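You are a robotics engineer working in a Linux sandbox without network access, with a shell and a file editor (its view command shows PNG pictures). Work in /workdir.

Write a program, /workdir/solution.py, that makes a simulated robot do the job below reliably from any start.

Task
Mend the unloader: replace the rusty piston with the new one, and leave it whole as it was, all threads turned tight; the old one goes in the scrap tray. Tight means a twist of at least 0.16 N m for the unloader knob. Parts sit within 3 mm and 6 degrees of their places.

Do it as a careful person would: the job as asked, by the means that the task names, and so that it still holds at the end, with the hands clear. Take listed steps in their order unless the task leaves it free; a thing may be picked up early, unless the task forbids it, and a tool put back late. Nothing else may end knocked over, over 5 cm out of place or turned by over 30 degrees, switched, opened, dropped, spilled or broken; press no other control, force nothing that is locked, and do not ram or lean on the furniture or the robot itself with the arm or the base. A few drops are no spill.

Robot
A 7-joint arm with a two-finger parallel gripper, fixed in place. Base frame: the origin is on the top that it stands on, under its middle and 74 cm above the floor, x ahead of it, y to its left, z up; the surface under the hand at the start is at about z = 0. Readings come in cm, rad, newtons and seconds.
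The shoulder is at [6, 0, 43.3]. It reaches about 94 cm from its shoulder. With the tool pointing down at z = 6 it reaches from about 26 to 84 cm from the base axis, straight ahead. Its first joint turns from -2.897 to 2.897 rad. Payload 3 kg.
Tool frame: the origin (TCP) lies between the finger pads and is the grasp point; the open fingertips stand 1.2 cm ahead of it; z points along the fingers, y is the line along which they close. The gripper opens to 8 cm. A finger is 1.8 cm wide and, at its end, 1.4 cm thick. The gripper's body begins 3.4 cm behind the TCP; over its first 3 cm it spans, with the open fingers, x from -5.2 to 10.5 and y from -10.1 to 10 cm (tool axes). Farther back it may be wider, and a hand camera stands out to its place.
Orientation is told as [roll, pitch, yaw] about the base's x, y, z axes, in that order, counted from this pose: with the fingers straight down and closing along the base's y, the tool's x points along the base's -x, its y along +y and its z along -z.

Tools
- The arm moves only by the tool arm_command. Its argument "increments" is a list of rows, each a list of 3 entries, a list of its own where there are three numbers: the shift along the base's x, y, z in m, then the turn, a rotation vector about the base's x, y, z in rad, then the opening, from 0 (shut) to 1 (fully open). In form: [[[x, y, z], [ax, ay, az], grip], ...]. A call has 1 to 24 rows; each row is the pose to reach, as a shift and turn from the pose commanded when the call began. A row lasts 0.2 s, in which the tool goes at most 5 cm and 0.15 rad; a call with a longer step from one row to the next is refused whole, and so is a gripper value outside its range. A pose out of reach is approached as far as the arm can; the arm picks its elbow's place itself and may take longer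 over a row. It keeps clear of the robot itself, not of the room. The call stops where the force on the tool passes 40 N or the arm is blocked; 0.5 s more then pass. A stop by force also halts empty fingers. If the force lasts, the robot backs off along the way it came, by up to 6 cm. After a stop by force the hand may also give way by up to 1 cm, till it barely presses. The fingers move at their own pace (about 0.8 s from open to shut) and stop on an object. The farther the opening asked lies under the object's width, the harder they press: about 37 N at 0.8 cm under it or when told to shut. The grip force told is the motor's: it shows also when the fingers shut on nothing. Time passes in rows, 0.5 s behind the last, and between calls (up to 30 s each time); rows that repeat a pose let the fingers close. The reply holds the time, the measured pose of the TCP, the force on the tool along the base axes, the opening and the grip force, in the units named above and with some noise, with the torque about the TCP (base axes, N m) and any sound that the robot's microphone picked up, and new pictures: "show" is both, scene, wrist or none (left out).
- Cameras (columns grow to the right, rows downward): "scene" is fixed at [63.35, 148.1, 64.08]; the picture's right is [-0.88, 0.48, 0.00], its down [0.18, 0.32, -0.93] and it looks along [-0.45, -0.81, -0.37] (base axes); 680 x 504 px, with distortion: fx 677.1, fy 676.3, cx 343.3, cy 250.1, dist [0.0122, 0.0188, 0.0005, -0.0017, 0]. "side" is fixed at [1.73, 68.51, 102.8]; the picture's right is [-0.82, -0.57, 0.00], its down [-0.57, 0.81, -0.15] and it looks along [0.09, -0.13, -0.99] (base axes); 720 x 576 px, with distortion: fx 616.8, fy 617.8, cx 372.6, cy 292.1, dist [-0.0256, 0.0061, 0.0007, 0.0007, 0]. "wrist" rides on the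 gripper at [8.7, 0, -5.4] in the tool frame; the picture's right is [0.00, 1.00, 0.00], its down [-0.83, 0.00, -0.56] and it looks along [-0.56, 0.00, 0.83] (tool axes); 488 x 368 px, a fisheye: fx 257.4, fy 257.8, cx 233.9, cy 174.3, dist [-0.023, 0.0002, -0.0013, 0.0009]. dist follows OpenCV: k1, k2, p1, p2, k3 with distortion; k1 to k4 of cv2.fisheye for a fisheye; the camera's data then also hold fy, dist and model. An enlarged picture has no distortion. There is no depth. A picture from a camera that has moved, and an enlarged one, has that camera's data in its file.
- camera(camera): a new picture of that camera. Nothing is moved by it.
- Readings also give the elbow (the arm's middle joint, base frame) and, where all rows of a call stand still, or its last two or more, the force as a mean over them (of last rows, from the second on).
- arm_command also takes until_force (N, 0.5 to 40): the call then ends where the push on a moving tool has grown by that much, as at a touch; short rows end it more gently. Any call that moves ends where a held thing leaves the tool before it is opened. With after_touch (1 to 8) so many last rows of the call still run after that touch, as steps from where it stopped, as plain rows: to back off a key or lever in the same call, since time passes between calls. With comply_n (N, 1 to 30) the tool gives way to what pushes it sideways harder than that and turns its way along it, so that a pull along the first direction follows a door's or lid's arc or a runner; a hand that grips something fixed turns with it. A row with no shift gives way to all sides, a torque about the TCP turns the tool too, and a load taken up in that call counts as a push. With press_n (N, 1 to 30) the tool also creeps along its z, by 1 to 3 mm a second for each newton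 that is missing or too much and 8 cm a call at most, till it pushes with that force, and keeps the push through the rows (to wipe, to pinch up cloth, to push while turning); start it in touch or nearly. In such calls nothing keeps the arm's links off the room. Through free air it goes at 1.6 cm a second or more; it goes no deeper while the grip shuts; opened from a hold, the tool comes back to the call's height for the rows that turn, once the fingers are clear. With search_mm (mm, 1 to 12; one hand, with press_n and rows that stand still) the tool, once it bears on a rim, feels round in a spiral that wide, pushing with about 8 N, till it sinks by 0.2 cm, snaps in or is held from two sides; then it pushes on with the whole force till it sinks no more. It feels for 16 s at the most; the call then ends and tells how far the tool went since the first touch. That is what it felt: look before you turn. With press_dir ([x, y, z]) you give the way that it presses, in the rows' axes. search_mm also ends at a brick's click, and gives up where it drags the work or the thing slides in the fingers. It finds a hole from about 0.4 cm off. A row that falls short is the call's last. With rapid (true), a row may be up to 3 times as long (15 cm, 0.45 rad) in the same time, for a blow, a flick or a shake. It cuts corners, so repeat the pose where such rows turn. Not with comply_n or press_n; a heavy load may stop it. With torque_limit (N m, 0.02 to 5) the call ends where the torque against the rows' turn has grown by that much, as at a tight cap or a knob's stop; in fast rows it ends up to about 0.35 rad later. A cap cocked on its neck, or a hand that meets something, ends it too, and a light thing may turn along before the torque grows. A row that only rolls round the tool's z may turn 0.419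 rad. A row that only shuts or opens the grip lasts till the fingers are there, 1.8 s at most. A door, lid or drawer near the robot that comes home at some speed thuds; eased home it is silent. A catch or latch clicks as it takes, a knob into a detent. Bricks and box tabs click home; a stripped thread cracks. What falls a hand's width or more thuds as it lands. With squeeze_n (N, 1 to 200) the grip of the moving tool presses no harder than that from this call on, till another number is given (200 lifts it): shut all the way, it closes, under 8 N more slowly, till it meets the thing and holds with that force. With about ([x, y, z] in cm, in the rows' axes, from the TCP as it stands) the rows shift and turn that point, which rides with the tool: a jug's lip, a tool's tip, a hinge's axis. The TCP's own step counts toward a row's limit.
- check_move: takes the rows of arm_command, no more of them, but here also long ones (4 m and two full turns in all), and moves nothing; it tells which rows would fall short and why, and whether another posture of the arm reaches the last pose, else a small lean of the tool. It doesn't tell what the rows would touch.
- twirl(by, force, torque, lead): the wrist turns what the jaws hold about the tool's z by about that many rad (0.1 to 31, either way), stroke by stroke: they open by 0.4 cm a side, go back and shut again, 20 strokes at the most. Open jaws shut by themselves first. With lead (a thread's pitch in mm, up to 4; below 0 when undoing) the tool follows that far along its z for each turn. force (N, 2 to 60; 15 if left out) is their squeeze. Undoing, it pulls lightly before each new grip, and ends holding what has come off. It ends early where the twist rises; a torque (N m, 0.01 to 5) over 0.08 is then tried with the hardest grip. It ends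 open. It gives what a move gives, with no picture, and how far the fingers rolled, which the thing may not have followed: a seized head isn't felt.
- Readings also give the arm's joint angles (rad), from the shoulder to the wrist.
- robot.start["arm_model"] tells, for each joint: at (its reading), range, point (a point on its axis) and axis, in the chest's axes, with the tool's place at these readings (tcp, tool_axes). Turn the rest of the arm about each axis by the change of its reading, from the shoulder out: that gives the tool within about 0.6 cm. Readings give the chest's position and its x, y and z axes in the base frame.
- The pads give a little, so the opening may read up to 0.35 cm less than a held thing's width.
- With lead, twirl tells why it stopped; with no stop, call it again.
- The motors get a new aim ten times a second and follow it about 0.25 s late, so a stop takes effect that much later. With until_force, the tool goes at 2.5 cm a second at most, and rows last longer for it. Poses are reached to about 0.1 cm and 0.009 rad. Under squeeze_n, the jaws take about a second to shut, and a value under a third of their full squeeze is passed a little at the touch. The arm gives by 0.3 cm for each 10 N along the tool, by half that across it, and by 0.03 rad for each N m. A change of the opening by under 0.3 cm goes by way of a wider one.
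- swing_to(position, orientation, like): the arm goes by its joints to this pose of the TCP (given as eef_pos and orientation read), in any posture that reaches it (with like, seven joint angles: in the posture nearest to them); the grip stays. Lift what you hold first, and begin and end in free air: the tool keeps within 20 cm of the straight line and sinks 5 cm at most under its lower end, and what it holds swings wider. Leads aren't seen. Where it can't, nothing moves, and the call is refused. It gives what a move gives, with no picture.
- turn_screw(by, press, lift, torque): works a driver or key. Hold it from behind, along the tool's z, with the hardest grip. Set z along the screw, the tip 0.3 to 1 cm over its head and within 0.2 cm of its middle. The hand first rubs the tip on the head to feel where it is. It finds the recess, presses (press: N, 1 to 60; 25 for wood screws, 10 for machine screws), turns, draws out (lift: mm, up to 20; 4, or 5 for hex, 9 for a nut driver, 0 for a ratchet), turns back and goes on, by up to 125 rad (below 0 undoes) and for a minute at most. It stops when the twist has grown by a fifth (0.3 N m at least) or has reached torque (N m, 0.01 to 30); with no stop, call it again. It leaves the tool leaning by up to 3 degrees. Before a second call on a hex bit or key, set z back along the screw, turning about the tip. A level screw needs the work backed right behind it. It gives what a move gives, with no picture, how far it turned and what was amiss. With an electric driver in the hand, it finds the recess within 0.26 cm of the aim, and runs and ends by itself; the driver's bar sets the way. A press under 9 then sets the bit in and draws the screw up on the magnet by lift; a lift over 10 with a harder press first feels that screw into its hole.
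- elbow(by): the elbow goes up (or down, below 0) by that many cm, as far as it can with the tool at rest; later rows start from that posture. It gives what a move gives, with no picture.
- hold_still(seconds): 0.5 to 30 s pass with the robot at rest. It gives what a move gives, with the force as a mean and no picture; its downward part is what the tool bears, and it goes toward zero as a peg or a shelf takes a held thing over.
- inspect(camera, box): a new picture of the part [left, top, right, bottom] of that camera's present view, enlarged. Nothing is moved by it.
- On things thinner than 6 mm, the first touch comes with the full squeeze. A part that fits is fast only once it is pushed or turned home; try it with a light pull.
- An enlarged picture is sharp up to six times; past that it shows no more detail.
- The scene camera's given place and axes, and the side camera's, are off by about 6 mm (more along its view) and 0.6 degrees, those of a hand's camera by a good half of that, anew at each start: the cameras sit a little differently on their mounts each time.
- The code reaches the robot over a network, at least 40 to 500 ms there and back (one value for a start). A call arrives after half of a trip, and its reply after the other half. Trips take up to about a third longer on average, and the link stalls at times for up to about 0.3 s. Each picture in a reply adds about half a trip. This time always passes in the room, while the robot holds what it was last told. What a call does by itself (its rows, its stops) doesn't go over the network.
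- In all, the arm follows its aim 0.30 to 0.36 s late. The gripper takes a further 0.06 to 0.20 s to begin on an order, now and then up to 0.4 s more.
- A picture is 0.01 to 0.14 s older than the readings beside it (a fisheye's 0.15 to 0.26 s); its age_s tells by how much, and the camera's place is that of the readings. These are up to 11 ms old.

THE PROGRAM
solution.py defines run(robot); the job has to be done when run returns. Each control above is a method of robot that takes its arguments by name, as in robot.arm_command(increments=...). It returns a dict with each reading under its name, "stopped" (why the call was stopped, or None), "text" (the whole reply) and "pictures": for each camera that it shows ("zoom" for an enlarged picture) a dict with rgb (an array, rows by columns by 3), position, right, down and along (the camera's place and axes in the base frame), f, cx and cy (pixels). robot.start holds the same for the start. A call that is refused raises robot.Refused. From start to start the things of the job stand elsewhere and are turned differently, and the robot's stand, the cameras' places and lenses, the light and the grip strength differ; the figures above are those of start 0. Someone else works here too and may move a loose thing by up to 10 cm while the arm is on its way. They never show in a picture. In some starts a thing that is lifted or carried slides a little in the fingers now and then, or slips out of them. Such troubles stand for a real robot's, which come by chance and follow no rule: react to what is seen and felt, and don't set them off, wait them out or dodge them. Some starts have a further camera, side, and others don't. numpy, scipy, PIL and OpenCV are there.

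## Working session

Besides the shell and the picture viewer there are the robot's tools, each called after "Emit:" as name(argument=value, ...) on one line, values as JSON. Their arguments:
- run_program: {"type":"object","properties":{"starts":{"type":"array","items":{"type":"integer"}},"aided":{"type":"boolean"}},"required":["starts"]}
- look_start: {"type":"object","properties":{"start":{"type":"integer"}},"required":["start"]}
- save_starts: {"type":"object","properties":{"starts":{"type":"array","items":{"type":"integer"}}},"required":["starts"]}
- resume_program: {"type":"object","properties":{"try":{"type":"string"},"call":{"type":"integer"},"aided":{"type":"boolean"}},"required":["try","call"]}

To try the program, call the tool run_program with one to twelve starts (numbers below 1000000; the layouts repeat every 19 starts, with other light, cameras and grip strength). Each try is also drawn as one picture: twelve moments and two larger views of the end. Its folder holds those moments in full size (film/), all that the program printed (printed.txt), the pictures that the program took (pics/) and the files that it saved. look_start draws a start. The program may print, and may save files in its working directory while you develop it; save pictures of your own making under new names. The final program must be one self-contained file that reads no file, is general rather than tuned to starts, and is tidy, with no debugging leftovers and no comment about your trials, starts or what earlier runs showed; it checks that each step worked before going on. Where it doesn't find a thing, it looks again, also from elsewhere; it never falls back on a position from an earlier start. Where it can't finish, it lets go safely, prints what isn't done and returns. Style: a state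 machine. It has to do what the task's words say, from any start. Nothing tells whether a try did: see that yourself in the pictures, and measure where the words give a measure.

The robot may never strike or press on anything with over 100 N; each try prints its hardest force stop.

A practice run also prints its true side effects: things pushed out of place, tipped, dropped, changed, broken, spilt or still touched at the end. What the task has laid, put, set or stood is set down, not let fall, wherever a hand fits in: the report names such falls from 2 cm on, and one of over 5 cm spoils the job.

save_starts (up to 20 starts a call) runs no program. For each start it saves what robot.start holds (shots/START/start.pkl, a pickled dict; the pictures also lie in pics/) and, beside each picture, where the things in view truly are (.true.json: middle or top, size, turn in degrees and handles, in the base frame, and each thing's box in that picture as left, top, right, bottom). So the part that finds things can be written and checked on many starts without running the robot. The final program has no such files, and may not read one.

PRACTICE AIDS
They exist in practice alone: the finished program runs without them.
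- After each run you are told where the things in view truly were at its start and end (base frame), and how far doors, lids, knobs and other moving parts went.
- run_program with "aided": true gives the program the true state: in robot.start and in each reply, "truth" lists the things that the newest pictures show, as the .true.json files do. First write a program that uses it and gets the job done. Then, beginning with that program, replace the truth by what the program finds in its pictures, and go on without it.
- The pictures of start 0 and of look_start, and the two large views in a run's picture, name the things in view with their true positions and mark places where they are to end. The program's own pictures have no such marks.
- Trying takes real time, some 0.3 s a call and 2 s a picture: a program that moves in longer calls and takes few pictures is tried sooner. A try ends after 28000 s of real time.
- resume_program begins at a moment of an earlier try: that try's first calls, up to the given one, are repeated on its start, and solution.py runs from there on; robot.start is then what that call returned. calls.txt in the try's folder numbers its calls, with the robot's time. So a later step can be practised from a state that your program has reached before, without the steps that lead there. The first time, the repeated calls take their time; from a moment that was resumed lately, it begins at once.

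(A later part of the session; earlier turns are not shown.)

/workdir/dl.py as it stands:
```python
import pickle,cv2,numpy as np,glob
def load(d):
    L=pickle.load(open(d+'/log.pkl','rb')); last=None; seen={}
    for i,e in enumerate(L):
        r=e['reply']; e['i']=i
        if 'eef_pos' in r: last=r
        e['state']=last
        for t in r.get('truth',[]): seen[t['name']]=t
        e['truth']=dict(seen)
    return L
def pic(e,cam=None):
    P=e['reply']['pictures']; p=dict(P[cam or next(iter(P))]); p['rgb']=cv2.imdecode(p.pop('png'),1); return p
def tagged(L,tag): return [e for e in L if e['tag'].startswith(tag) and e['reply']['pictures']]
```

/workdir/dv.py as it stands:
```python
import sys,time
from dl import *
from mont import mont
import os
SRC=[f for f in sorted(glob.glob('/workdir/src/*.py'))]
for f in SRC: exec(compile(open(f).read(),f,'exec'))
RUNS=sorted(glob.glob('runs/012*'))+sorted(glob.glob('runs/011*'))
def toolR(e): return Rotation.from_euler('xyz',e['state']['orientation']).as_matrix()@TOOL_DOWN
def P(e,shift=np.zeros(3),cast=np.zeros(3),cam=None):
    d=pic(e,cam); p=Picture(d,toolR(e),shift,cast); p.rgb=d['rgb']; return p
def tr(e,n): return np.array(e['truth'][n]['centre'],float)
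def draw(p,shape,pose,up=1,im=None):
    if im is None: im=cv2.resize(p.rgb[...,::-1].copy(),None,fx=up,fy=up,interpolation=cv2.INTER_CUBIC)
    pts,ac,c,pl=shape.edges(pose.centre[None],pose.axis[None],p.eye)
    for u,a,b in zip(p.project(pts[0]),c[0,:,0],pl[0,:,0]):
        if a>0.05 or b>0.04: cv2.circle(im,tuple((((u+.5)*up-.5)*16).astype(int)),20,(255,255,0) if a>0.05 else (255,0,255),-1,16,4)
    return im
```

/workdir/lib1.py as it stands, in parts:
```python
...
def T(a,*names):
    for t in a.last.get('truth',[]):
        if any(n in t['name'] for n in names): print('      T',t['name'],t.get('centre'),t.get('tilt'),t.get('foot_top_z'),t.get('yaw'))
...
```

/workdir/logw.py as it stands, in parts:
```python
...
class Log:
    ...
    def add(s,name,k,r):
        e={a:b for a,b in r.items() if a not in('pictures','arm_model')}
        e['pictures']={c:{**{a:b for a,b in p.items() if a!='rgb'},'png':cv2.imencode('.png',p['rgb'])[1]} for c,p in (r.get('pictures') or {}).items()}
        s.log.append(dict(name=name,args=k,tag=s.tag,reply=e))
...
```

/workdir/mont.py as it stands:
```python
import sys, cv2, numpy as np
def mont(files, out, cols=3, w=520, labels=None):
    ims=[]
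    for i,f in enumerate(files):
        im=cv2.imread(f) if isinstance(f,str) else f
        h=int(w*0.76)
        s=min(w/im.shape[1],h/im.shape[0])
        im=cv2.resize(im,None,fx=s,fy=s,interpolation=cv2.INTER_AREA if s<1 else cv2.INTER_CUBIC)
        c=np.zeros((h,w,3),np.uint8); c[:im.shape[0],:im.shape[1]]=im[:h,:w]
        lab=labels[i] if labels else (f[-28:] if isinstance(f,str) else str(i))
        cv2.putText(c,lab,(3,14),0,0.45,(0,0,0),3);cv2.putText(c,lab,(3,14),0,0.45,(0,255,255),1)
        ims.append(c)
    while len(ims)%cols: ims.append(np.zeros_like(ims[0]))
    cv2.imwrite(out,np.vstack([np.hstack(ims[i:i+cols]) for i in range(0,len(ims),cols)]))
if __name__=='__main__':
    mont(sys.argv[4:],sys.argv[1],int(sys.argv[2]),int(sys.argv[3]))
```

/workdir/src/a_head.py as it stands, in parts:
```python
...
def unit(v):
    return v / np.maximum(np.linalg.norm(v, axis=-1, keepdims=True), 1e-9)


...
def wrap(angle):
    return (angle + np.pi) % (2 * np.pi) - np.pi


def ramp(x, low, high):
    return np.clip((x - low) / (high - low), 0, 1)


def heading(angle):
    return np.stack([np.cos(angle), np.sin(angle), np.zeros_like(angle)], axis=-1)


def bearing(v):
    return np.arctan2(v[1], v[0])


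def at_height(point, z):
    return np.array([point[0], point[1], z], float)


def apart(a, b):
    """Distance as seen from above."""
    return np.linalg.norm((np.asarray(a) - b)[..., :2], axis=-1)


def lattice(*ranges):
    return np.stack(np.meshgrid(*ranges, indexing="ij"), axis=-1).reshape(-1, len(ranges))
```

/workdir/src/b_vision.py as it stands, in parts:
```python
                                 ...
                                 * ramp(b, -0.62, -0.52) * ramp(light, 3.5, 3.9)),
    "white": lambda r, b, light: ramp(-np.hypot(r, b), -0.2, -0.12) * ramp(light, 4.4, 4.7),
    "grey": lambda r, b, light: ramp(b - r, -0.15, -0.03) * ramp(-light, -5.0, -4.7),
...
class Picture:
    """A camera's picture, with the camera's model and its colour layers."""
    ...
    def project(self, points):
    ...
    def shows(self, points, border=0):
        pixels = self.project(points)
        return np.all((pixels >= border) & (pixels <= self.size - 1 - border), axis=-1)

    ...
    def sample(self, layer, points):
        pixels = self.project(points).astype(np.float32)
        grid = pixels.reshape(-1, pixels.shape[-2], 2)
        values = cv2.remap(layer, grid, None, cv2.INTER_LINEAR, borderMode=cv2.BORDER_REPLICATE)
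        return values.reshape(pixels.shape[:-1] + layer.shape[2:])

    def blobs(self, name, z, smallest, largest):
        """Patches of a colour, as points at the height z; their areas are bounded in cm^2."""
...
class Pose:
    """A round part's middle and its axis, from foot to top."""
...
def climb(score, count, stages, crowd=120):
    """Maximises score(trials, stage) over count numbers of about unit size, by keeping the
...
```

View /workdir/v/a.png

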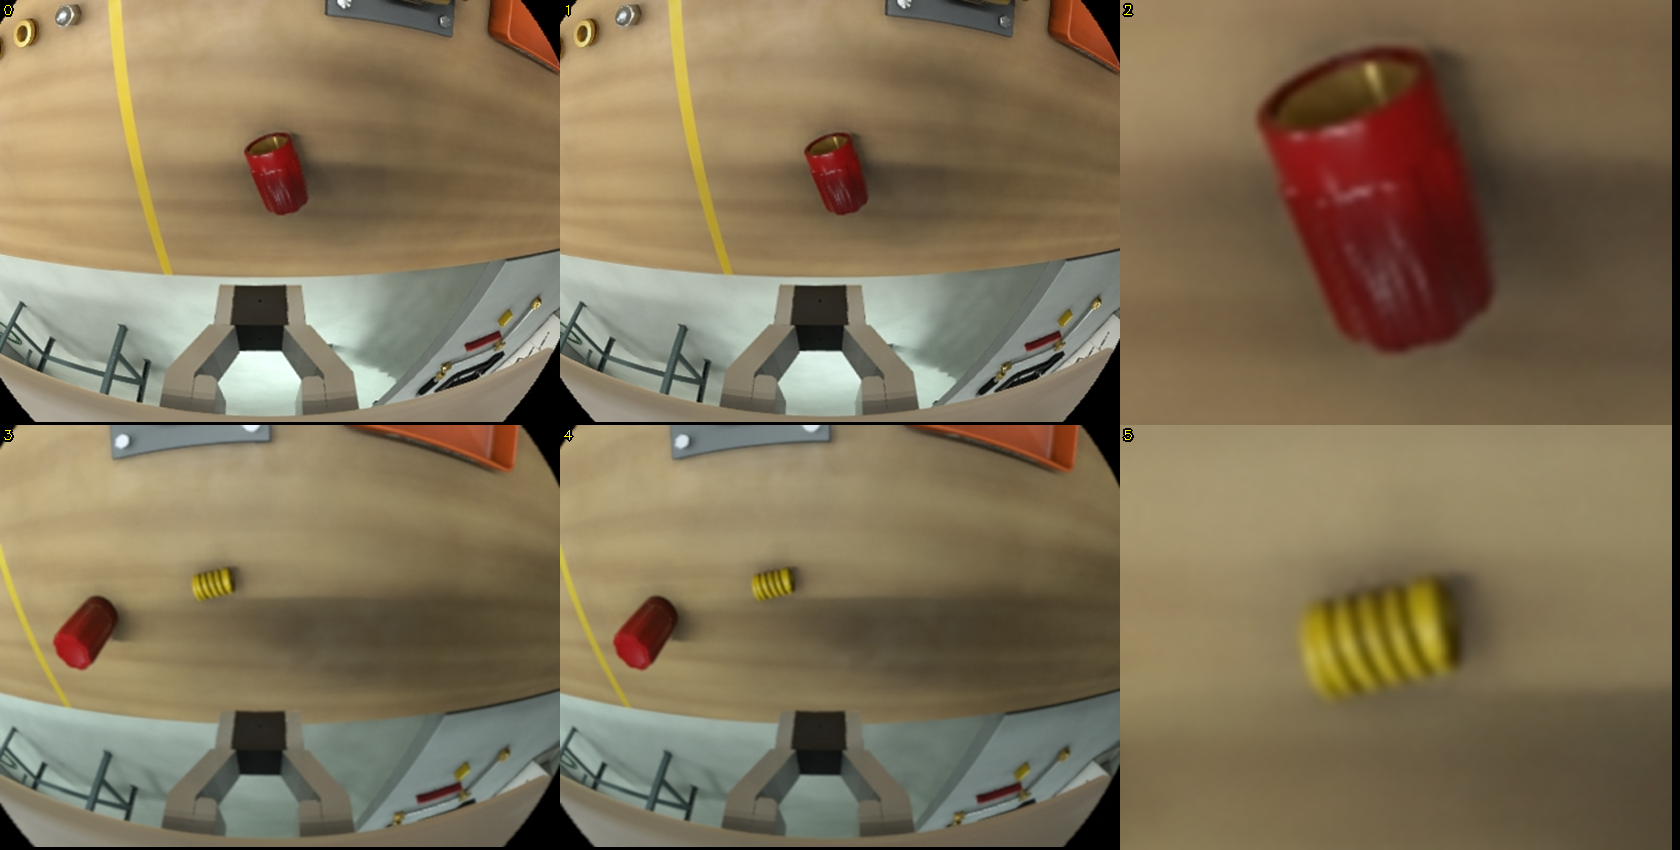

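```bash
cd /workdir; cat > src/c_arm.py <<'E'
# ---------------------------------------------------------------- the arm
# A hand pose is [x, y, z, roll, pitch, yaw]; its yaw is never wrapped, so it tells the wrist's turn.

class Trouble(Exception):
    """A move did not go as it should."""


class Slipped(Trouble):
    """The part is no longer in the fingers."""


class Impossible(Exception):
    """The job cannot be finished."""


def hand_at(position, yaw, pitch=0.0, roll=0.0):
    return np.array([*position, roll, pitch, yaw], float)


def shifted(hand, offset):
    return hand + np.r_[offset, 0, 0, 0]


def turn_of(hand):
    return Rotation.from_euler("xyz", hand[3:])


def axes_of(hand):
    return turn_of(hand).as_matrix() @ TOOL_DOWN


def between(start, end, step, turn):
    """Evenly spaced poses after start, up to end."""
    way = end - start
    count = np.ceil(max(1, np.linalg.norm(way[:3]) / step, np.linalg.norm(way[3:]) / turn))
    return [start + way * (i + 1) / count for i in range(int(count))]


class Linkage:
    """The arm's joints, to foresee its posture."""
    WRIST_TURNS = (-1.4, 2.9)       # yaw beyond the arm's bearing that keeps the last joint free

    def __init__(self, start):
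        model = start["arm_model"]
        chest, axes = np.array(start["chest position"]), np.array(start["chest axes"])
        self.zero = np.array(model["at"])
        self.low, self.high = np.array(model["range"]).T
        self.points = chest + np.array(model["point"]) @ axes
        self.axes = unit(np.array(model["axis"]) @ axes)
        self.tcp = np.array(start["eef_pos"], float)
        self.tool = Rotation.from_euler("xyz", start["orientation"]).as_matrix()
        self.shoulder = self.points[0]

    def bearing_of(self, point):
        return bearing(point[:3] - self.shoulder)

    def forward(self, joints):
        """The joints' points and axes, and the tool's place and turn."""
        turns = Rotation.from_rotvec(self.axes * (joints - self.zero)[:, None]).as_matrix()
        turn, offset, points, axes = np.eye(3), np.zeros(3), [], []
        for point, axis, own in zip(self.points, self.axes, turns):
            points.append(turn @ point + offset)
            axes.append(turn @ axis)
            turn = turn @ own
            offset = points[-1] - turn @ point
        return np.array(points), np.array(axes), turn @ self.tcp + offset, turn @ self.tool

    def solve(self, joints, hand, rounds=3, free=np.ones(7)):
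        """The nearest joint angles for a hand pose."""
        wanted = turn_of(hand).as_matrix()
        for _ in range(rounds):
            points, axes, tcp, tool = self.forward(joints)
            error = np.r_[(hand[:3] - tcp) / 30, Rotation.from_matrix(wanted @ tool.T).as_rotvec()]
            effect = np.c_[np.cross(axes, tcp - points) / 30, axes].T * free
            step = effect.T @ np.linalg.solve(effect @ effect.T + 1e-3 * np.eye(6), error)
            joints = joints + step / max(1, 2 * np.abs(step).max())
        return joints

    def upright(self, hand):
        """The posture for a hand pose with the elbow straight above the line of reach."""
        towards = self.bearing_of(hand)
        guess = np.array([towards, 0.5, 0, 2.0, 0, 0.6, towards - hand[5]])
        return self.solve(guess, hand, 8, np.arange(7) != 2)

    def slack(self, joints, hand):
        """How far the joints are from their ends; below 0 if the pose is not reached."""
        if np.linalg.norm(self.forward(joints)[2] - hand[:3]) > 0.5:
            return -1.0
        margins = np.minimum(joints - self.low, self.high - joints)
        return float(np.min(margins - [0.1, 0.1, 0.1, 0.01, 0.1, 0.1, 0.35]))

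    def yaws(self, point, like=None):
        """Comfortable yaws over a point: a fan of them, or the one equal to like."""
        low, high = self.bearing_of(point) + np.array(self.WRIST_TURNS)
        if like is None:
            return np.linspace(low, high, 19)
        middle = (low + high) / 2
        return [yaw for yaw in [middle + wrap(like - middle)] if low - 0.3 < yaw < high + 0.3]


class Arm:
    """Moves the hand, keeps track of the commanded pose, and takes the hand camera's pictures."""

    def __init__(self, robot):
        self.robot = robot
        self.reply = robot.start
        self.linkage = Linkage(robot.start)
        self.aim = np.r_[self.reply["eef_pos"], self.reply["orientation"]]
        untwisted = self.linkage.bearing_of(self.aim) - self.joints[6]
        self.aim[5] = untwisted + wrap(self.aim[5] - untwisted)
        self.opening = self.width
        self.holding = False
        self.shift, self.cast = np.zeros(3), np.zeros(3)
        self.first_view = robot.start["pictures"]["wrist"]
        self.first_hand = self.hand

    @property
    def hand(self):
        hand = np.r_[self.reply["eef_pos"], self.reply["orientation"]]
        hand[5] = self.aim[5] + wrap(hand[5] - self.aim[5])
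        return hand

    @property
    def joints(self):
        return np.array(self.reply["joint angles"])

    @property
    def width(self):
        return self.reply["grip_width"]

    def call(self, name, **arguments):
        try:
            self.reply = getattr(self.robot, name)(**arguments)
        except self.robot.Refused as refusal:
            raise Trouble(f"{name} was refused: {refusal}") from refusal
        return not self.reply["stopped"] and "out of reach" not in self.reply["text"]

    def check_hold(self):
        if self.holding and (self.width < 0.8 or "left the tool" in self.reply["text"]):
            self.holding = False
            raise Slipped("the part left the fingers")

    def rows(self, hands, **options):
        """Goes through these poses; tells whether it got to the end."""
        back = turn_of(self.aim).inv()
        opening = min(1.0, self.opening / 8)
        rows = [[((hand - self.aim)[:3] / 100).tolist(), (turn_of(hand) * back).as_rotvec().tolist(),
                 opening] for hand in hands]
        done = self.call("arm_command", increments=rows, **options)
        if done:
            self.aim = hands[-1].copy()
        else:
            yaw = self.reply["orientation"][2]
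            self.aim = min([self.aim, *hands], key=lambda hand: abs(wrap(hand[5] - yaw)))
            self.aim = self.hand
        self.check_hold()
        return done

    def attempt(self, *route, step=3.5, turn=0.13, hold=0, **options):
        """Follows the route's corners; tells whether it got to the end."""
        hands = [hand for a, b in zip((self.aim, *route), route) for hand in between(a, b, step, turn)]
        hands += [route[-1]] * hold
        each = min(24, int(2.9 / turn)) if abs(route[-1][5] - self.aim[5]) > 2.9 else 24
        return all(self.rows(hands[i:i + each], **options) for i in range(0, len(hands), each))

    def go(self, *route, **options):
        if not self.attempt(*route, **options):
            raise Trouble(f"a move stopped short: {self.reply['stopped'] or 'out of reach'}")

    def settle(self, hand):
        """Goes to a pose nearby and corrects what the joints' friction leaves."""
        self.go(hand, step=1.5, hold=2)
        for _ in range(3):
            error = hand - self.hand
            if np.linalg.norm(error[:2]) < 0.05 and abs(error[2]) < 0.15:
                break
            self.go(self.aim + 0.8 * error, hold=2)
        self.aim = hand.copy()

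    def swing(self, hand):
        """Goes to a pose by the joints, into the upright posture."""
        orientation = [float(angle) for angle in wrap(hand[3:])]
        done = self.call("swing_to", position=hand[:3].tolist(), orientation=orientation,
                         like=self.linkage.upright(hand).tolist())
        self.aim = hand.copy()
        if not done:
            self.aim = self.hand
            raise Trouble("a swing stopped short")
        self.check_hold()

    def open(self, width):
        self.holding = False
        self.opening = min(width, 8.0)
        self.rows([self.aim])

    def shut(self, squeeze):
        self.opening = 0.0
        self.rows([self.aim], squeeze_n=squeeze)

    def rest(self, seconds=0.5):
        self.call("hold_still", seconds=seconds)
        self.check_hold()

    def foresee(self, hand):
        """The hand camera as it would stand at a hand pose."""
        turn = axes_of(hand) @ axes_of(self.first_hand).T
        view = {key: turn @ self.first_view[key] for key in ("right", "down", "along")}
        view["position"] = hand[:3] + turn @ (self.first_view["position"] - self.first_hand[:3])
        return Picture({**self.first_view, **view}, axes_of(hand), self.shift)

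    def look(self):
        data = self.robot.camera(camera="wrist")["pictures"]["wrist"]
        return Picture(data, axes_of(self.hand), self.shift, self.cast)

    def zoom(self, point, radius):
        """An enlarged picture of what lies within radius of a point."""
        view = self.foresee(self.hand)
        half = min(radius * view.scale(point), 150)
        middle = np.clip(view.project(point), half, view.size - half)
        box = [int(edge) for edge in (*(middle - half), *(middle + half))]
        data = self.robot.inspect(camera="wrist", box=box)["pictures"]["zoom"]
        return Picture(data, axes_of(self.hand), self.shift, self.cast)


E
cat > src/d_bench.py <<'E'
# ---------------------------------------------------------------- the bench

def solid(low, high, spacing=1.5):
    """Points all over the faces of a box."""
    points = lattice(*(np.linspace(a, b, int(np.ceil((b - a) / spacing)) + 1)
                       for a, b in zip(low, high)))
    return points[np.any((points == low) | (points == high), axis=1)]


def box_distance(points, low, high):
    beyond = np.maximum(np.subtract(low, points), np.subtract(points, high))
    return np.linalg.norm(np.maximum(beyond, 0), axis=-1) + np.minimum(beyond.max(axis=-1), 0)


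@dataclass
class Frame:
    """Where a thing stands on the bench, and which way its length runs."""
    origin: np.ndarray
    yaw: float

    @property
    def axes(self):
        return np.array([heading(self.yaw), heading(self.yaw + np.pi / 2), UP])

    def outer(self, points):
        return self.origin + np.asarray(points) @ self.axes

    def inner(self, points):
        return (points - self.origin) @ self.axes.T


TRAY_SIZE = np.array([13.0, 10.0, 3.2])
TRAY_FLOOR = 0.4
PLATE_SIZE = np.array([10.0, 8.0, 0.8])
NECK_TOP = 7.9
LEAFLET_WIDTH = 42.0
LEAFLET_RISE = np.array([0.0, 13.4, 26.5])      # from its foot to its top edge
STAND = np.vstack([solid((-20, -14, 5), (15, 23, 10), 2.5), solid((-1, -7, 10), (13, 7, 30), 2.5)])


class Bench:
    """A map round the unloader: bare wood, the tray, the leaflet and the unloader's plate."""
    CELL, SPAN = 0.5, 48

    def __init__(self, axis):
        self.axis = at_height(axis, 0)
        steps = np.arange(-self.SPAN, self.SPAN, self.CELL)
        self.grid = self.axis + lattice(steps, steps, [0]).reshape(len(steps), len(steps), 3)
        self.wood = np.zeros(self.grid.shape[:2], bool)
        self.tray = self.plate = self.leaflet = None

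    def cover(self, picture, colour, z=0.0):
        """The cells whose point at the height z has that colour in the picture."""
        points = self.grid + z * UP
        return picture.shows(points) & (picture.sample(picture.colour(colour), points) > 0.5)

    def cell(self, points):
        index = np.round((points - self.grid[0, 0])[..., :2] / self.CELL).astype(int)
        return tuple(np.moveaxis(np.clip(index, 0, len(self.grid) - 1), -1, 0))

    def rectangle(self, mask, size, near):
        """The frame of the patch in mask that is a rectangle of this size, nearest to a point."""
        labels, count = ndimage.label(ndimage.binary_opening(mask, np.ones((2, 2))))
        frames = []
        for label in range(1, count + 1):
            points = self.grid[labels == label][:, :2].astype(np.float32)
            middle, sides, degrees = cv2.minAreaRect(points)
            if np.all(abs(np.sort(sides)[::-1] + self.CELL - size[:2]) < 1.6):
                yaw = np.radians(degrees) + (np.pi / 2 if sides[1] > sides[0] else 0)
                frames.append(Frame(at_height(middle, 0), yaw))
        return min(frames, key=lambda frame: apart(frame.origin, near), default=None)

    def see_tray(self, picture):
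        """Takes the tray's place from a picture that shows all of it; tells whether it did."""
        foot, rim = (ndimage.binary_closing(self.cover(picture, "orange", z), iterations=3)
                     for z in (0, TRAY_SIZE[2]))
        found = self.rectangle(ndimage.binary_fill_holes(foot) & ndimage.binary_fill_holes(rim),
                               TRAY_SIZE, self.axis)
        self.tray = found or self.tray
        return found is not None

    def see_plate(self, pictures):
        seen = np.sum([self.cover(picture, "grey", PLATE_SIZE[2]) for picture in pictures], axis=0)
        seen = (seen > 0) & ~self.wood & (apart(self.grid, self.axis) < 8)
        self.plate = self.rectangle(seen | (apart(self.grid, self.axis) < 3.5), PLATE_SIZE, self.axis)

    def see_leaflet(self, pictures):
        """Finds the leaning white board that has wood before it and beside its foot."""
        half = LEAFLET_WIDTH / 2
        board = lattice(np.linspace(1 - half, half - 1, 7), [0.03, 0.2, 0.45, 0.7])
        flanks = lattice([-half - 1.5, half + 1.5], np.linspace(0.02, 0.3, 5))
        paper, beside = (np.outer(p[:, 0], EAST) + np.outer(p[:, 1], LEAFLET_RISE)
                         for p in (board, flanks))
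        before = lattice(np.linspace(-half, half, 10), [-1.2], [0])

        def score(places):
            away, distance, aside = places.T[:, :, None, None]
            back, along = heading(away[..., 0]), heading(away[..., 0] - np.pi / 2)
            total = 0
            for points, colour in ((paper, "white"), (beside, "wood"), (before, "wood")):
                world = (self.axis + (points[:, :1] + aside) * along
                         + (points[:, 1:2] + distance) * back + points[:, 2:] * UP)
                seen = np.array([picture.shows(world) for picture in pictures])
                fits = np.array([p.sample(p.colour(colour), world) for p in pictures])
                total += np.sum(seen * fits, axis=(0, 2)) / (np.sum(seen, axis=(0, 2)) + 5)
            return total / 3

        places = lattice(np.radians(np.arange(0, 360, 10)), np.arange(6, 40, 2.5), np.arange(-30, 31, 4))
        start, scale = places[np.argmax(score(places))], np.array([0.1, 2.0, 3.0])
        best, value = climb(lambda trials, _: score(start + trials * scale), 3, (0, 0))
        away, distance, aside = start + best * scale
        if value > 0.6:
            origin = self.axis + distance * heading(away) + aside * heading(away - np.pi / 2)
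            self.leaflet = Frame(origin, away - np.pi / 2)
        return value

    def survey(self, pictures):
        for picture in pictures:
            self.wood |= self.cover(picture, "wood")
            self.see_tray(picture)
        self.see_plate(pictures)
        return self.see_leaflet(pictures)


E
cat > t9.py <<'E'
from dv import *
import pickle
cal=pickle.load(open('cal.pkl','rb')); ims=[]
for d in RUNS:
    L=load(d); cast,sh,K=cal[d]; es=tagged(L,'survey'); ps=[P(e,sh,cast) for e in es]; T=tagged(L,'knob_pre')[0]['truth']
    b=Bench(K); t=time.time(); v=b.survey(ps); t=time.time()-t
    f=lambda fr,n:None if fr is None else (np.round(fr.origin[:2]-T[n]['centre'][:2],1).tolist(),round((np.degrees(fr.yaw)-T[n]['yaw']+90)%180-90))
    lf=b.leaflet; 
    print(d[5:],'tray',f(b.tray,'scrap tray'),[int(b.see_tray(p)) for p in ps],[ (int(b.see_tray(P(e,sh,cast))),f(b.tray,'scrap tray')) for e in tagged(L,'before put rusty')+tagged(L,'after tray')],'plate',f(b.plate,'unloader knob'),'leaflet',round(v,2),lf and (np.round(lf.inner(np.array(T['unloader leaflet']['centre'])),1)[:2],round(np.degrees(wrap(lf.yaw-np.radians(T['unloader leaflet']['yaw']))))),round(t,1))
    im=np.dstack([b.wood*200]*3).astype(np.uint8)
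    for fr,sz in((b.tray,TRAY_SIZE),(b.plate,PLATE_SIZE)):
        if fr: cv2.polylines(im,[np.array(b.cell(fr.outer(np.array([[-1,-1,0],[1,-1,0],[1,1,0],[-1,1,0]])*sz/2))).T[:,::-1].astype(np.int32)],True,(0,0,255))
    if lf: cv2.polylines(im,[np.array(b.cell(lf.outer([[-21,0,0],[21,0,0],[21,13,0],[-21,13,0]]))).T[:,::-1].astype(np.int32)],True,(0,255,0))
    ims.append(im)
cv2.imwrite('v/a.png',cv2.resize(np.vstack([np.hstack(ims[i:i+4]) for i in range(0,16,4)]),None,fx=2,fy=2,interpolation=0))
E
python t9.py
```

```text
012_start21 tray ([0.2, -0.4], -1) [1, 0, 1, 1] [(0, ([0.2, -0.4], -1)), (0, ([0.2, -0.4], -1))] plate ([-0.0, 0.2], 0) leaflet 0.85 (array([0.5, 9.1]), -2) 0.5
012_start22 tray ([-0.3, 0.3], 3) [1, 0, 1, 0] [(1, ([-0.1, 0.3], -1)), (0, ([-0.1, 0.3], -1))] plate ([-0.1, 0.8], 0) leaflet 0.72 (array([-0.6, 13.7]), -16) 0.5
012_start23 tray ([-0.2, -0.2], 0) [1, 0, 1, 1] [(1, ([-0.3, -0.3], 0)), (0, ([-0.3, -0.3], 0))] plate None leaflet 0.84 (array([0.4, 9.4]), -1) 0.5
012_start24 tray ([0.1, -0.2], -1) [1, 1, 1, 1] [] plate ([-0.4, 0.4], 0) leaflet 0.82 (array([-0.4,  9.1]), 1) 0.5
012_start26 tray ([0.1, 0.4], -2) [1, 0, 1, 1] [] plate None leaflet 0.8 (array([-0.5,  9.2]), -3) 0.5
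012_start27 tray ([0.3, 0.1], -1) [1, 0, 1, 1] [(0, ([0.3, 0.1], -1)), (0, ([0.3, 0.1], -1))] plate ([-0.4, 0.1], -6) leaflet 0.78 (array([0.5, 9.4]), -3) 0.5
012_start28 tray ([0.8, 0.2], 3) [1, 0, 1, 1] [(1, ([-0.1, -0.1], -1)), (0, ([-0.1, -0.1], -1))] plate ([-0.2, -0.0], 0) leaflet 0.76 (array([0.3, 9.2]), -2) 0.5
012_start29 tray ([-0.0, -0.1], 1) [1, 1, 1, 1] [(1, ([-0.1, 0.0], 1)), (1, ([-0.0, 0.0], 1))] plate ([0.0, -0.1], 0) leaflet 0.82 (array([0.3, 9.1]), -1) 0.5
012_start30 tray ([0.8, 0.3], 3) [1, 1, 1, 1] [] plate ([0.5, 0.0], 0) leaflet 0.81 (array([-1.1,  8.9]), 1) 0.5
012_start31 tray ([0.1, -0.0], -1) [1, 1, 1, 0] [] plate ([-0.0, -0.0], 0) leaflet 0.82 (array([0.3, 9.5]), -2) 0.4
012_start32 tray ([0.2, -0.6], 3) [1, 1, 1, 1] [(0, ([0.2, -0.6], 3)), (0, ([0.2, -0.6], 3))] plate ([-0.0, -0.1], 0) leaflet 0.73 (array([-0.1, 15. ]), -3) 0.4
012_start33 tray ([0.3, -0.2], -1) [1, 0, 1, 1] [(0, ([0.3, -0.2], -1)), (0, ([0.3, -0.2], -1))] plate ([-0.3, 0.2], 0) leaflet 0.84 (array([0.2, 9.1]), 0) 0.4
011_start0 tray ([-0.0, -0.3], 0) [1, 1, 1, 0] [(1, ([0.1, -0.2], 0)), (1, ([0.1, -0.1], 1))] plate ([0.0, -0.1], 0) leaflet 0.83 (array([0.4, 9.3]), 0) 0.5
011_start1 tray ([0.1, -0.3], 3) [1, 1, 1, 0] [(1, ([0.1, -0.1], 0)), (1, ([0.1, -0.1], 0))] plate ([-0.4, -0.0], 0) leaflet 0.8 (array([0.8, 8.9]), -2) 0.5
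011_start12 tray ([0.2, 0.2], 3) [1, 1, 1, 1] [] plate ([-0.0, -0.0], 0) leaflet 0.8 (array([0.8, 9.3]), -2) 0.5
011_start6 tray ([0.4, -0.2], 0) [1, 1, 1, 1] [(1, ([-0.0, -0.1], 0)), (1, ([-0.1, -0.1], 0))] plate ([0.2, -0.2], 0) leaflet 0.7 (array([ -4.9, -39.8]), 160) 0.5
```

View /workdir/v/a.png

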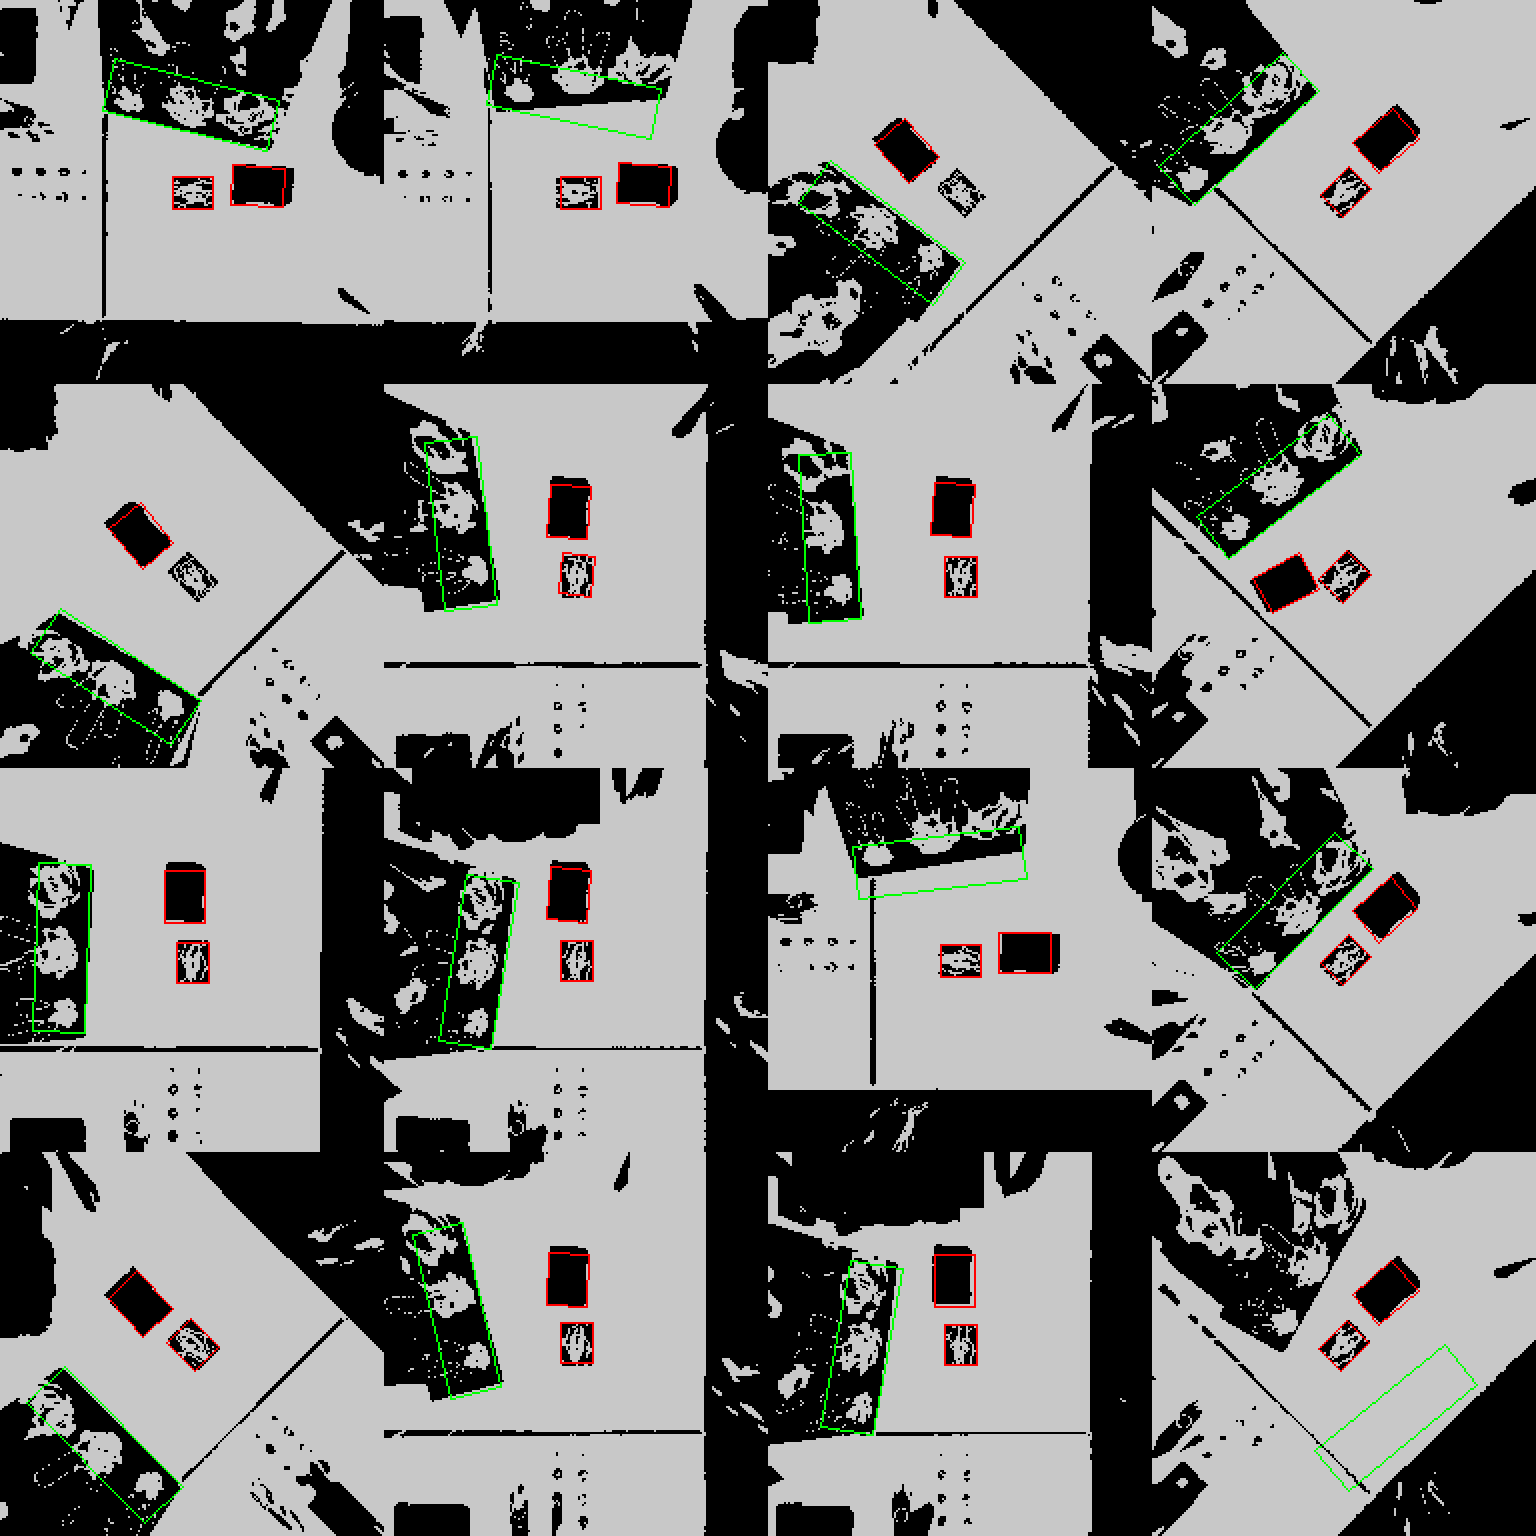

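```bash
cd /workdir; python - <<'E'
s=open('src/d_bench.py').read()
i=s.index('class Bench:')
s=s[:i]+'''def border(size, margin, z):
    """Points round a rectangle that is grown by margin."""
    half = size[:2] / 2 + margin
    return solid((*-half, z), (*half, z + 1e-6), 2.2)[::2]


def on_leaflet(across, up):
    spots = lattice(across, up)
    return np.outer(spots[:, 0], EAST) + np.outer(spots[:, 1], LEAFLET_RISE)


# What is seen on and round a thing: (points in its frame, colour, whether they have that colour).
TRAY_LOOK = ((np.vstack([border(TRAY_SIZE, -0.6, z) for z in (0, TRAY_SIZE[2])]), "orange", True),
             (np.vstack([border(TRAY_SIZE, 0.7, z) for z in (0, TRAY_SIZE[2])]), "orange", False))
PLATE_LOOK = ((border(PLATE_SIZE, -0.4, PLATE_SIZE[2]), "grey", True),
              (border(PLATE_SIZE, 0.6, PLATE_SIZE[2]), "grey", False))
ACROSS = np.linspace(1 - LEAFLET_HALF, LEAFLET_HALF - 1, 8)
LEAFLET_LOOK = ((on_leaflet(ACROSS, [0.1, 0.35, 0.65]), "white", True),
                (on_leaflet(ACROSS, [0.04]), "wood", False),
                (on_leaflet(ACROSS, [0]) - 1.2 * NORTH, "wood", True),
                (on_leaflet([-LEAFLET_HALF - 1.5, LEAFLET_HALF + 1.5], [0, 0.1, 0.2]), "wood", True))


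def fit_frame(look, pictures, places, least):
    """The frame, near one of the places (x, y, yaw), where a thing's look is best matched."""
    def score(trials):
        x, y, yaw = trials.T[:, :, None]
        origin, total = x[..., None] * EAST + y[..., None] * NORTH, 1.0
        for points, colour, present in look:
            world = (origin + points[:, :1] * heading(yaw) + points[:, 1:2] * heading(yaw + np.pi / 2)
                     + points[:, 2:] * UP)
            seen = np.array([picture.shows(world) for picture in pictures])
            fits = np.array([picture.sample(picture.colour(colour), world) for picture in pictures])
            fits = fits if present else 1 - fits
            total = total * np.sum(seen * fits, axis=(0, 2)) / (np.sum(seen, axis=(0, 2)) + 3)
        return total

    scale, found = np.array([1.5, 1.5, 0.12]), []
    for place in places[np.argsort(-score(places))[:3]]:
        best, value = climb(lambda trials, _: score(place + trials * scale), 3, (0, 0))
        found.append((value, *(place + best * scale)))
    value, x, y, yaw = max(found)
    return Frame(np.array([x, y, 0]), yaw, value) if value > least else None


class Bench:
    """A map round the unloader: bare wood, the tray, the leaflet and the unloader's plate."""
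    CELL, SPAN = 0.5, 48

    def __init__(self, axis, pictures):
        self.axis = at_height(axis, 0)
        steps = np.arange(-self.SPAN, self.SPAN, self.CELL)
        self.grid = self.axis + lattice(steps, steps, [0]).reshape(len(steps), len(steps), 3)
        self.wood = np.any([picture.shows(self.grid)
                            & (picture.sample(picture.colour("wood"), self.grid) > 0.5)
                            for picture in pictures], axis=0)
        self.plate = fit_frame(PLATE_LOOK, pictures, self.places(self.axis, 0), 0.15)
        self.tray = fit_frame(TRAY_LOOK, pictures, self.places(self.axis, 39), 0.35)
        away, distance, aside = lattice(np.radians(np.arange(0, 360, 10)), np.arange(6, 40, 2.0),
                                        np.arange(-28, 29, 4)).T
        feet = (self.axis + distance[:, None] * heading(away)
                + aside[:, None] * heading(away - np.pi / 2))
        self.leaflet = fit_frame(LEAFLET_LOOK, pictures, np.c_[feet[:, :2], away - np.pi / 2], 0.2)

    @staticmethod
    def places(middle, reach):
        steps = np.arange(-reach, reach + 1, 3.0)
        return lattice(middle[0] + steps, middle[1] + steps, np.arange(6) * np.pi / 6)

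    def cell(self, points):
        index = np.round((points - self.grid[0, 0])[..., :2] / self.CELL).astype(int)
        return tuple(np.moveaxis(np.clip(index, 0, len(self.grid) - 1), -1, 0))


'''
s=s.replace("LEAFLET_WIDTH = 42.0","LEAFLET_HALF = 21.0").replace("    yaw: float\n","    yaw: float\n    score: float = 0.0\n")
s=s.replace("""    half = size[:2] / 2 + margin
    return solid((*-half, z), (*half, z + 1e-6), 2.2)[::2]""","""    spots = lattice(np.linspace(-1, 1, 7), np.linspace(-1, 1, 6))
    spots = spots[np.abs(spots).max(axis=1) == 1] * (size[:2] / 2 + margin)
    return np.c_[spots, np.full(len(spots), z)]""")
open('src/d_bench.py','w').write(s)
s=open('src/b_vision.py').read()
s=s.replace('ramp(-np.hypot(r, b), -0.2, -0.12) * ramp(light, 4.4, 4.7)','ramp(-np.hypot(r, b), -0.24, -0.16) * ramp(light, 4.3, 4.6)')
open('src/b_vision.py','w').write(s)
E
cat > t9.py <<'E'
from dv import *
import pickle
cal=pickle.load(open('cal.pkl','rb')); ims=[]
for d in RUNS:
    L=load(d); cast,sh,K=cal[d]; es=tagged(L,'survey'); ps=[P(e,sh,cast) for e in es]; T=tagged(L,'knob_pre')[0]['truth']
    t=time.time(); b=Bench(K,ps); t=time.time()-t
    f=lambda fr,n:None if fr is None else (round(fr.score,2),np.round(fr.origin[:2]-T[n]['centre'][:2],1).tolist(),round((np.degrees(fr.yaw)-T[n]['yaw']+90)%180-90))
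    lf=b.leaflet; 
    print(d[5:],'tray',f(b.tray,'scrap tray'),[f(fit_frame(TRAY_LOOK,[P(e,sh,cast)],b.places(b.tray.origin,12),0),'scrap tray') for e in tagged(L,'before put rusty')+tagged(L,'after tray')],'plate',f(b.plate,'unloader knob'),'leaflet',lf and (round(lf.score,2),np.round(lf.inner(np.array(T['unloader leaflet']['centre'])),1)[:2],round(np.degrees(wrap(lf.yaw-np.radians(T['unloader leaflet']['yaw']))))),round(t,1))
E
python t9.py
```

```text
012_start21 tray (0.48, [-1.1, -1.3], 90) [(0.46, [2.0, 1.2], 89), (0.69, [0.4, -0.5], -1)] plate (0.48, [-0.0, -0.1], 1) leaflet (0.45, array([-0.5,  8.7]), 0) 1.2
012_start22 tray (0.72, [-0.2, -0.0], 1) [(0.67, [0.3, 0.4], 0), (0.73, [0.3, -0.4], 1)] plate (0.32, [-0.1, -0.0], 2) leaflet (0.48, array([0.6, 9.6]), -2) 1.2
012_start23 tray (0.7, [0.1, -0.4], 0) [(0.62, [-0.2, -0.3], 0), (0.7, [0.1, 0.6], -1)] plate (0.58, [-0.1, -0.2], 0) leaflet (0.5, array([0.4, 9.7]), -1) 1.2
012_start24 tray (0.69, [0.2, -0.1], -1) [] plate (0.42, [-0.1, 0.0], 2) leaflet (0.54, array([0.6, 9.9]), 0) 1.1
012_start26 tray (0.69, [0.1, -0.2], 0) [] plate (0.54, [0.0, 0.0], 0) leaflet (0.44, array([0.4, 9.7]), -2) 1.1
012_start27 tray (0.76, [-0.2, -0.2], 0) [(0.65, [-0.4, 0.6], 0), (0.72, [0.5, 0.5], -1)] plate (0.48, [-0.0, 0.0], 0) leaflet (0.49, array([0.5, 9.8]), 0) 1.1
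012_start28 tray (0.47, [1.4, 1.2], 90) [(0.6, [-0.2, -0.2], -1), (0.74, [0.5, 0.5], 0)] plate (0.43, [0.0, 0.0], 1) leaflet (0.4, array([0.4, 9.8]), -1) 1.1
012_start29 tray (0.68, [0.3, -0.2], 0) [(0.68, [0.2, 0.4], 1), (0.61, [-0.4, -0.0], 1)] plate (0.56, [-0.0, -0.2], 0) leaflet (0.46, array([0.2, 9.7]), -1) 1.1
012_start30 tray (0.48, [1.6, 1.3], -90) [] plate (0.51, [-0.0, 0.1], 1) leaflet (0.45, array([-0.6,  8.5]), 0) 1.0
012_start31 tray (0.69, [0.0, 0.0], -4) [] plate (0.44, [-0.0, 0.1], 2) leaflet (0.49, array([-0.2,  8.8]), 0) 1.1
012_start32 tray (0.69, [0.0, -0.2], -3) [(0.66, [0.1, 0.3], 0), (0.61, [0.4, -0.5], 1)] plate (0.44, [-0.2, -0.1], 0) leaflet (0.49, array([-0.1,  8.5]), 0) 1.2
012_start33 tray (0.73, [-0.2, -0.1], -2) [(0.59, [-0.2, -0.2], 0), (0.72, [0.6, -0.1], -1)] plate (0.51, [-0.0, -0.1], 0) leaflet (0.46, array([0.6, 9.6]), 0) 1.2
011_start0 tray (0.73, [0.3, 0.1], 0) [(0.7, [0.3, 0.4], -1), (0.68, [0.5, 0.2], 0)] plate (0.42, [-0.0, -0.1], 0) leaflet (0.46, array([-0.3,  8.9]), -1) 1.2
011_start1 tray (0.69, [0.3, -0.1], -2) [(0.68, [0.5, -0.3], 3), (0.68, [0.6, -0.2], -1)] plate (0.49, [0.1, -0.1], 2) leaflet (0.46, array([0.7, 9.6]), -1) 1.3
011_start12 tray (0.67, [-0.0, 0.1], -1) [] plate (0.54, [0.0, -0.1], 3) leaflet (0.46, array([0.1, 9.8]), -1) 1.2
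011_start6 tray (0.69, [0.1, -0.1], -1) [(0.69, [0.1, -0.5], -2), (0.68, [0.3, -0.5], 0)] plate (0.41, [0.1, 0.0], 1) leaflet (0.5, array([0.4, 9.6]), 0) 1.2
```

```bash
cd /workdir; python - <<'E'
s=open('src/d_bench.py').read()
s=s.replace('''    scale, found = np.array([1.5, 1.5, 0.12]), []
    for place in places[np.argsort(-score(places))[:3]]:
        best, value = climb(lambda trials, _: score(place + trials * scale), 3, (0, 0))
        found.append((value, *(place + best * scale)))
    value, x, y, yaw = max(found)
''','''    def refine(place):
        scale = np.array([1.5, 1.5, 0.12])
        best, value = climb(lambda trials, _: score(place + trials * scale), 3, (0, 0))
        return (value, *(place + best * scale))

    found = max(refine(place) for place in places[np.argsort(-score(places))[:3]])
    value, x, y, yaw = max(found, refine(np.add(found[1:], [0, 0, np.pi / 2])))
''')
open('src/d_bench.py','w').write(s)
E
python t9.py | cut -c1-130; cat > t10.py <<'E'
from dv import *
import pickle
cal=pickle.load(open('cal.pkl','rb')); ims=[]
for d in RUNS:
    L=load(d); cast,sh,K=cal[d]; out=d[5:]
    for tag in('survey','tile'):
      for e in tagged(L,tag):
        p=P(e,sh,cast); t=tr(tagged(L,'knob_pre')[0],'new piston'); bl=[b for b in p.blobs('green',1.2,.02,3) if apart(b,K)<24]
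        c=p.sample(cv2.dilate(p.colour('green'),np.ones((7,7))),(t-[0,0,1.3])[None])[0]
        out+=' %s%d/%d(%.1f)'%(tag[0],sum(apart(b,t)<2 for b in bl),len(bl),c)
    print(out)
L=load('runs/012_start21'); cast,sh,K=cal['runs/012_start21']; b=Bench(K,[P(e,sh,cast) for e in tagged(L,'survey')])
pts=np.vstack([solid((-5,-4,0),(5,4,.8),.8),solid((-2.1,-2.1,.8),(2.1,2.1,5.6),.8),solid((-5.5,-1.2,2),(5.5,1.2,4.4),.8),solid((-1.6,-1.6,5.6),(1.6,1.6,7.9),.8)])
for e in [tagged(L,'scene zoom')[0],tagged(L,'after tray')[0],tagged(L,'find unloader spring')[0]]:
    p=P(e,sh*(e['tag']!='scene zoom'),cast); o=np.zeros(3)
    if e['tag']=='scene zoom': o=fit(KNOB,[p],Pose(K),[EAST,NORTH]).centre-K
    im=cv2.resize(p.rgb[...,::-1].copy(),None,fx=4,fy=4,interpolation=2)
    for lo,hi in(((-5,-4,0),(5,4,.8)),((-2.1,-2.1,.8),(2.1,2.1,5.6)),((-5.5,-1.2,2),(5.5,1.2,4.4))):
        c=p.project(b.plate.outer(lattice(*zip(lo,hi)))+o)*4+1.5
        for i in range(8):
            for j in(1,2,4):
                if not i&j: cv2.line(im,tuple(c[i].astype(int)),tuple(c[i|j].astype(int)),(255,255,0),1)
    h=int(9*4*p.scale(K)); ims.append(cv2.getRectSubPix(im,(2*h,2*h),tuple(map(float,p.project(at_height(K,4)+o)*4))))
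mont(ims,'v/a.png',3,660)
E
python t10.py
```

```text
012_start21 tray (0.69, [-0.2, -0.1], 0) [(0.69, [0.4, 0.0], -1), (0.69, [0.4, -0.5], -1)] plate (0.48, [-0.0, -0.1], 1) leaflet (
012_start22 tray (0.72, [-0.2, -0.0], 1) [(0.67, [0.3, 0.4], 0), (0.73, [0.4, -0.4], 1)] plate (0.32, [-0.1, -0.0], 2) leaflet (0.
012_start23 tray (0.7, [0.0, -0.5], 0) [(0.62, [-0.1, -0.3], 0), (0.7, [0.1, 0.6], 0)] plate (0.58, [-0.1, -0.2], 0) leaflet (0.5,
012_start24 tray (0.69, [0.1, -0.1], -1) [] plate (0.42, [-0.1, 0.0], 2) leaflet (0.54, array([0.5, 9.9]), 0) 1.4
012_start26 tray (0.69, [0.1, -0.2], 0) [] plate (0.54, [0.0, 0.0], 0) leaflet (0.44, array([0.4, 9.7]), -3) 1.5
012_start27 tray (0.76, [-0.2, -0.2], 0) [(0.65, [-0.2, 0.6], 0), (0.72, [0.5, 0.5], -1)] plate (0.48, [-0.0, 0.0], 0) leaflet (0.
012_start28 tray (0.69, [-0.0, -0.1], 2) [(0.6, [-0.2, -0.2], 0), (0.74, [0.5, 0.5], 0)] plate (0.43, [-0.0, 0.0], 1) leaflet (0.4
012_start29 tray (0.68, [0.3, -0.2], 0) [(0.67, [0.1, 0.4], 1), (0.61, [-0.4, -0.0], 1)] plate (0.56, [-0.0, -0.2], 0) leaflet (0.
012_start30 tray (0.71, [0.0, -0.1], -1) [] plate (0.51, [-0.0, 0.1], 1) leaflet (0.45, array([-0.6,  8.6]), 0) 1.4
012_start31 tray (0.69, [0.0, 0.0], -4) [] plate (0.44, [-0.0, 0.1], 2) leaflet (0.49, array([-0.2,  8.8]), 0) 1.4
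012_start32 tray (0.69, [0.0, -0.2], -3) [(0.66, [0.1, 0.3], 0), (0.64, [0.5, -0.5], 0)] plate (0.44, [-0.1, -0.1], 0) leaflet (0.
012_start33 tray (0.73, [-0.2, -0.1], -1) [(0.57, [-0.2, -0.0], 0), (0.72, [0.6, -0.1], -1)] plate (0.51, [-0.0, -0.1], 0) leaflet
011_start0 tray (0.73, [0.3, 0.1], 0) [(0.7, [0.3, 0.4], 0), (0.68, [0.5, 0.2], 0)] plate (0.42, [-0.0, -0.1], 0) leaflet (0.46, a
011_start1 tray (0.69, [0.3, -0.1], -2) [(0.68, [0.5, -0.3], 2), (0.68, [0.6, -0.3], -1)] plate (0.49, [0.1, -0.0], 2) leaflet (0.
011_start12 tray (0.67, [0.0, 0.1], -1) [] plate (0.54, [0.1, -0.2], 1) leaflet (0.46, array([0.1, 9.9]), -1) 1.3
011_start6 tray (0.69, [0.2, -0.1], -1) [(0.69, [0.1, -0.5], -2), (0.68, [0.3, -0.5], 0)] plate (0.41, [0.1, 0.0], 1) leaflet (0.5
012_start21 s0/0(0.0) s0/0(0.0) s0/0(0.0) s0/0(0.0) t0/0(0.0) t2/2(0.0) t2/2(0.0) t0/0(0.0)
012_start22 s0/0(0.0) s0/0(0.0) s0/0(0.0) s0/0(0.0) t2/2(0.0) t2/2(0.0) t0/0(0.0) t0/0(0.0)
012_start23 s0/0(0.0) s0/0(0.0) s0/0(0.0) s0/0(0.0) t0/0(0.0) t2/2(0.0) t2/2(0.0) t0/0(0.0)
012_start24 s0/0(0.0) s0/0(0.0) s0/0(0.0) s0/0(0.0) t0/0(0.0) t2/2(0.0) t2/2(0.0) t0/0(0.0)
012_start26 s0/0(0.0) s0/0(0.0) s0/0(0.0) s0/0(0.0) t0/0(0.0) t2/2(0.2) t2/2(0.0) t0/0(0.0)
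012_start27 s0/0(0.0) s0/0(0.0) s0/0(0.0) s0/0(0.0) t0/0(0.0) t2/2(0.5) t2/2(0.0) t0/0(0.0)
012_start28 s0/0(0.0) s0/0(0.0) s0/0(0.0) s0/0(0.0) t0/0(0.0) t2/2(0.0) t2/2(0.0) t0/0(0.0)
012_start29 s0/0(0.0) s0/0(0.0) s0/0(0.0) s0/0(0.0) t2/2(0.0) t0/0(0.0) t0/0(0.0) t2/2(0.0)
012_start30 s0/0(0.0) s0/0(0.0) s0/0(0.0) s0/0(0.0) t0/0(0.0) t0/0(0.0) t2/2(0.0) t2/2(0.0)
012_start31 s0/0(0.0) s0/0(0.0) s0/0(0.0) s0/0(0.0) t2/2(0.0) t2/2(0.0) t0/0(0.0) t0/0(0.0)
012_start32 s0/0(0.0) s0/0(0.0) s0/0(0.0) s0/0(0.0) t2/2(0.0) t0/0(0.0) t0/0(0.0) t2/2(0.0)
012_start33 s0/0(0.0) s0/0(0.0) s0/0(0.0) s0/0(0.0) t0/0(0.0) t2/2(0.0) t2/2(0.0) t0/0(0.0)
011_start0 s0/0(0.0) s0/0(0.0) s0/0(0.0) s0/0(0.0)
011_start1 s0/0(0.0) s0/0(0.0) s0/0(0.0) s0/0(0.0)
011_start12 s0/0(0.0) s0/0(0.0) s0/0(0.0) s0/0(0.0)
011_start6 s0/0(0.0) s0/0(0.0) s0/0(0.0) s0/0(0.0)
```

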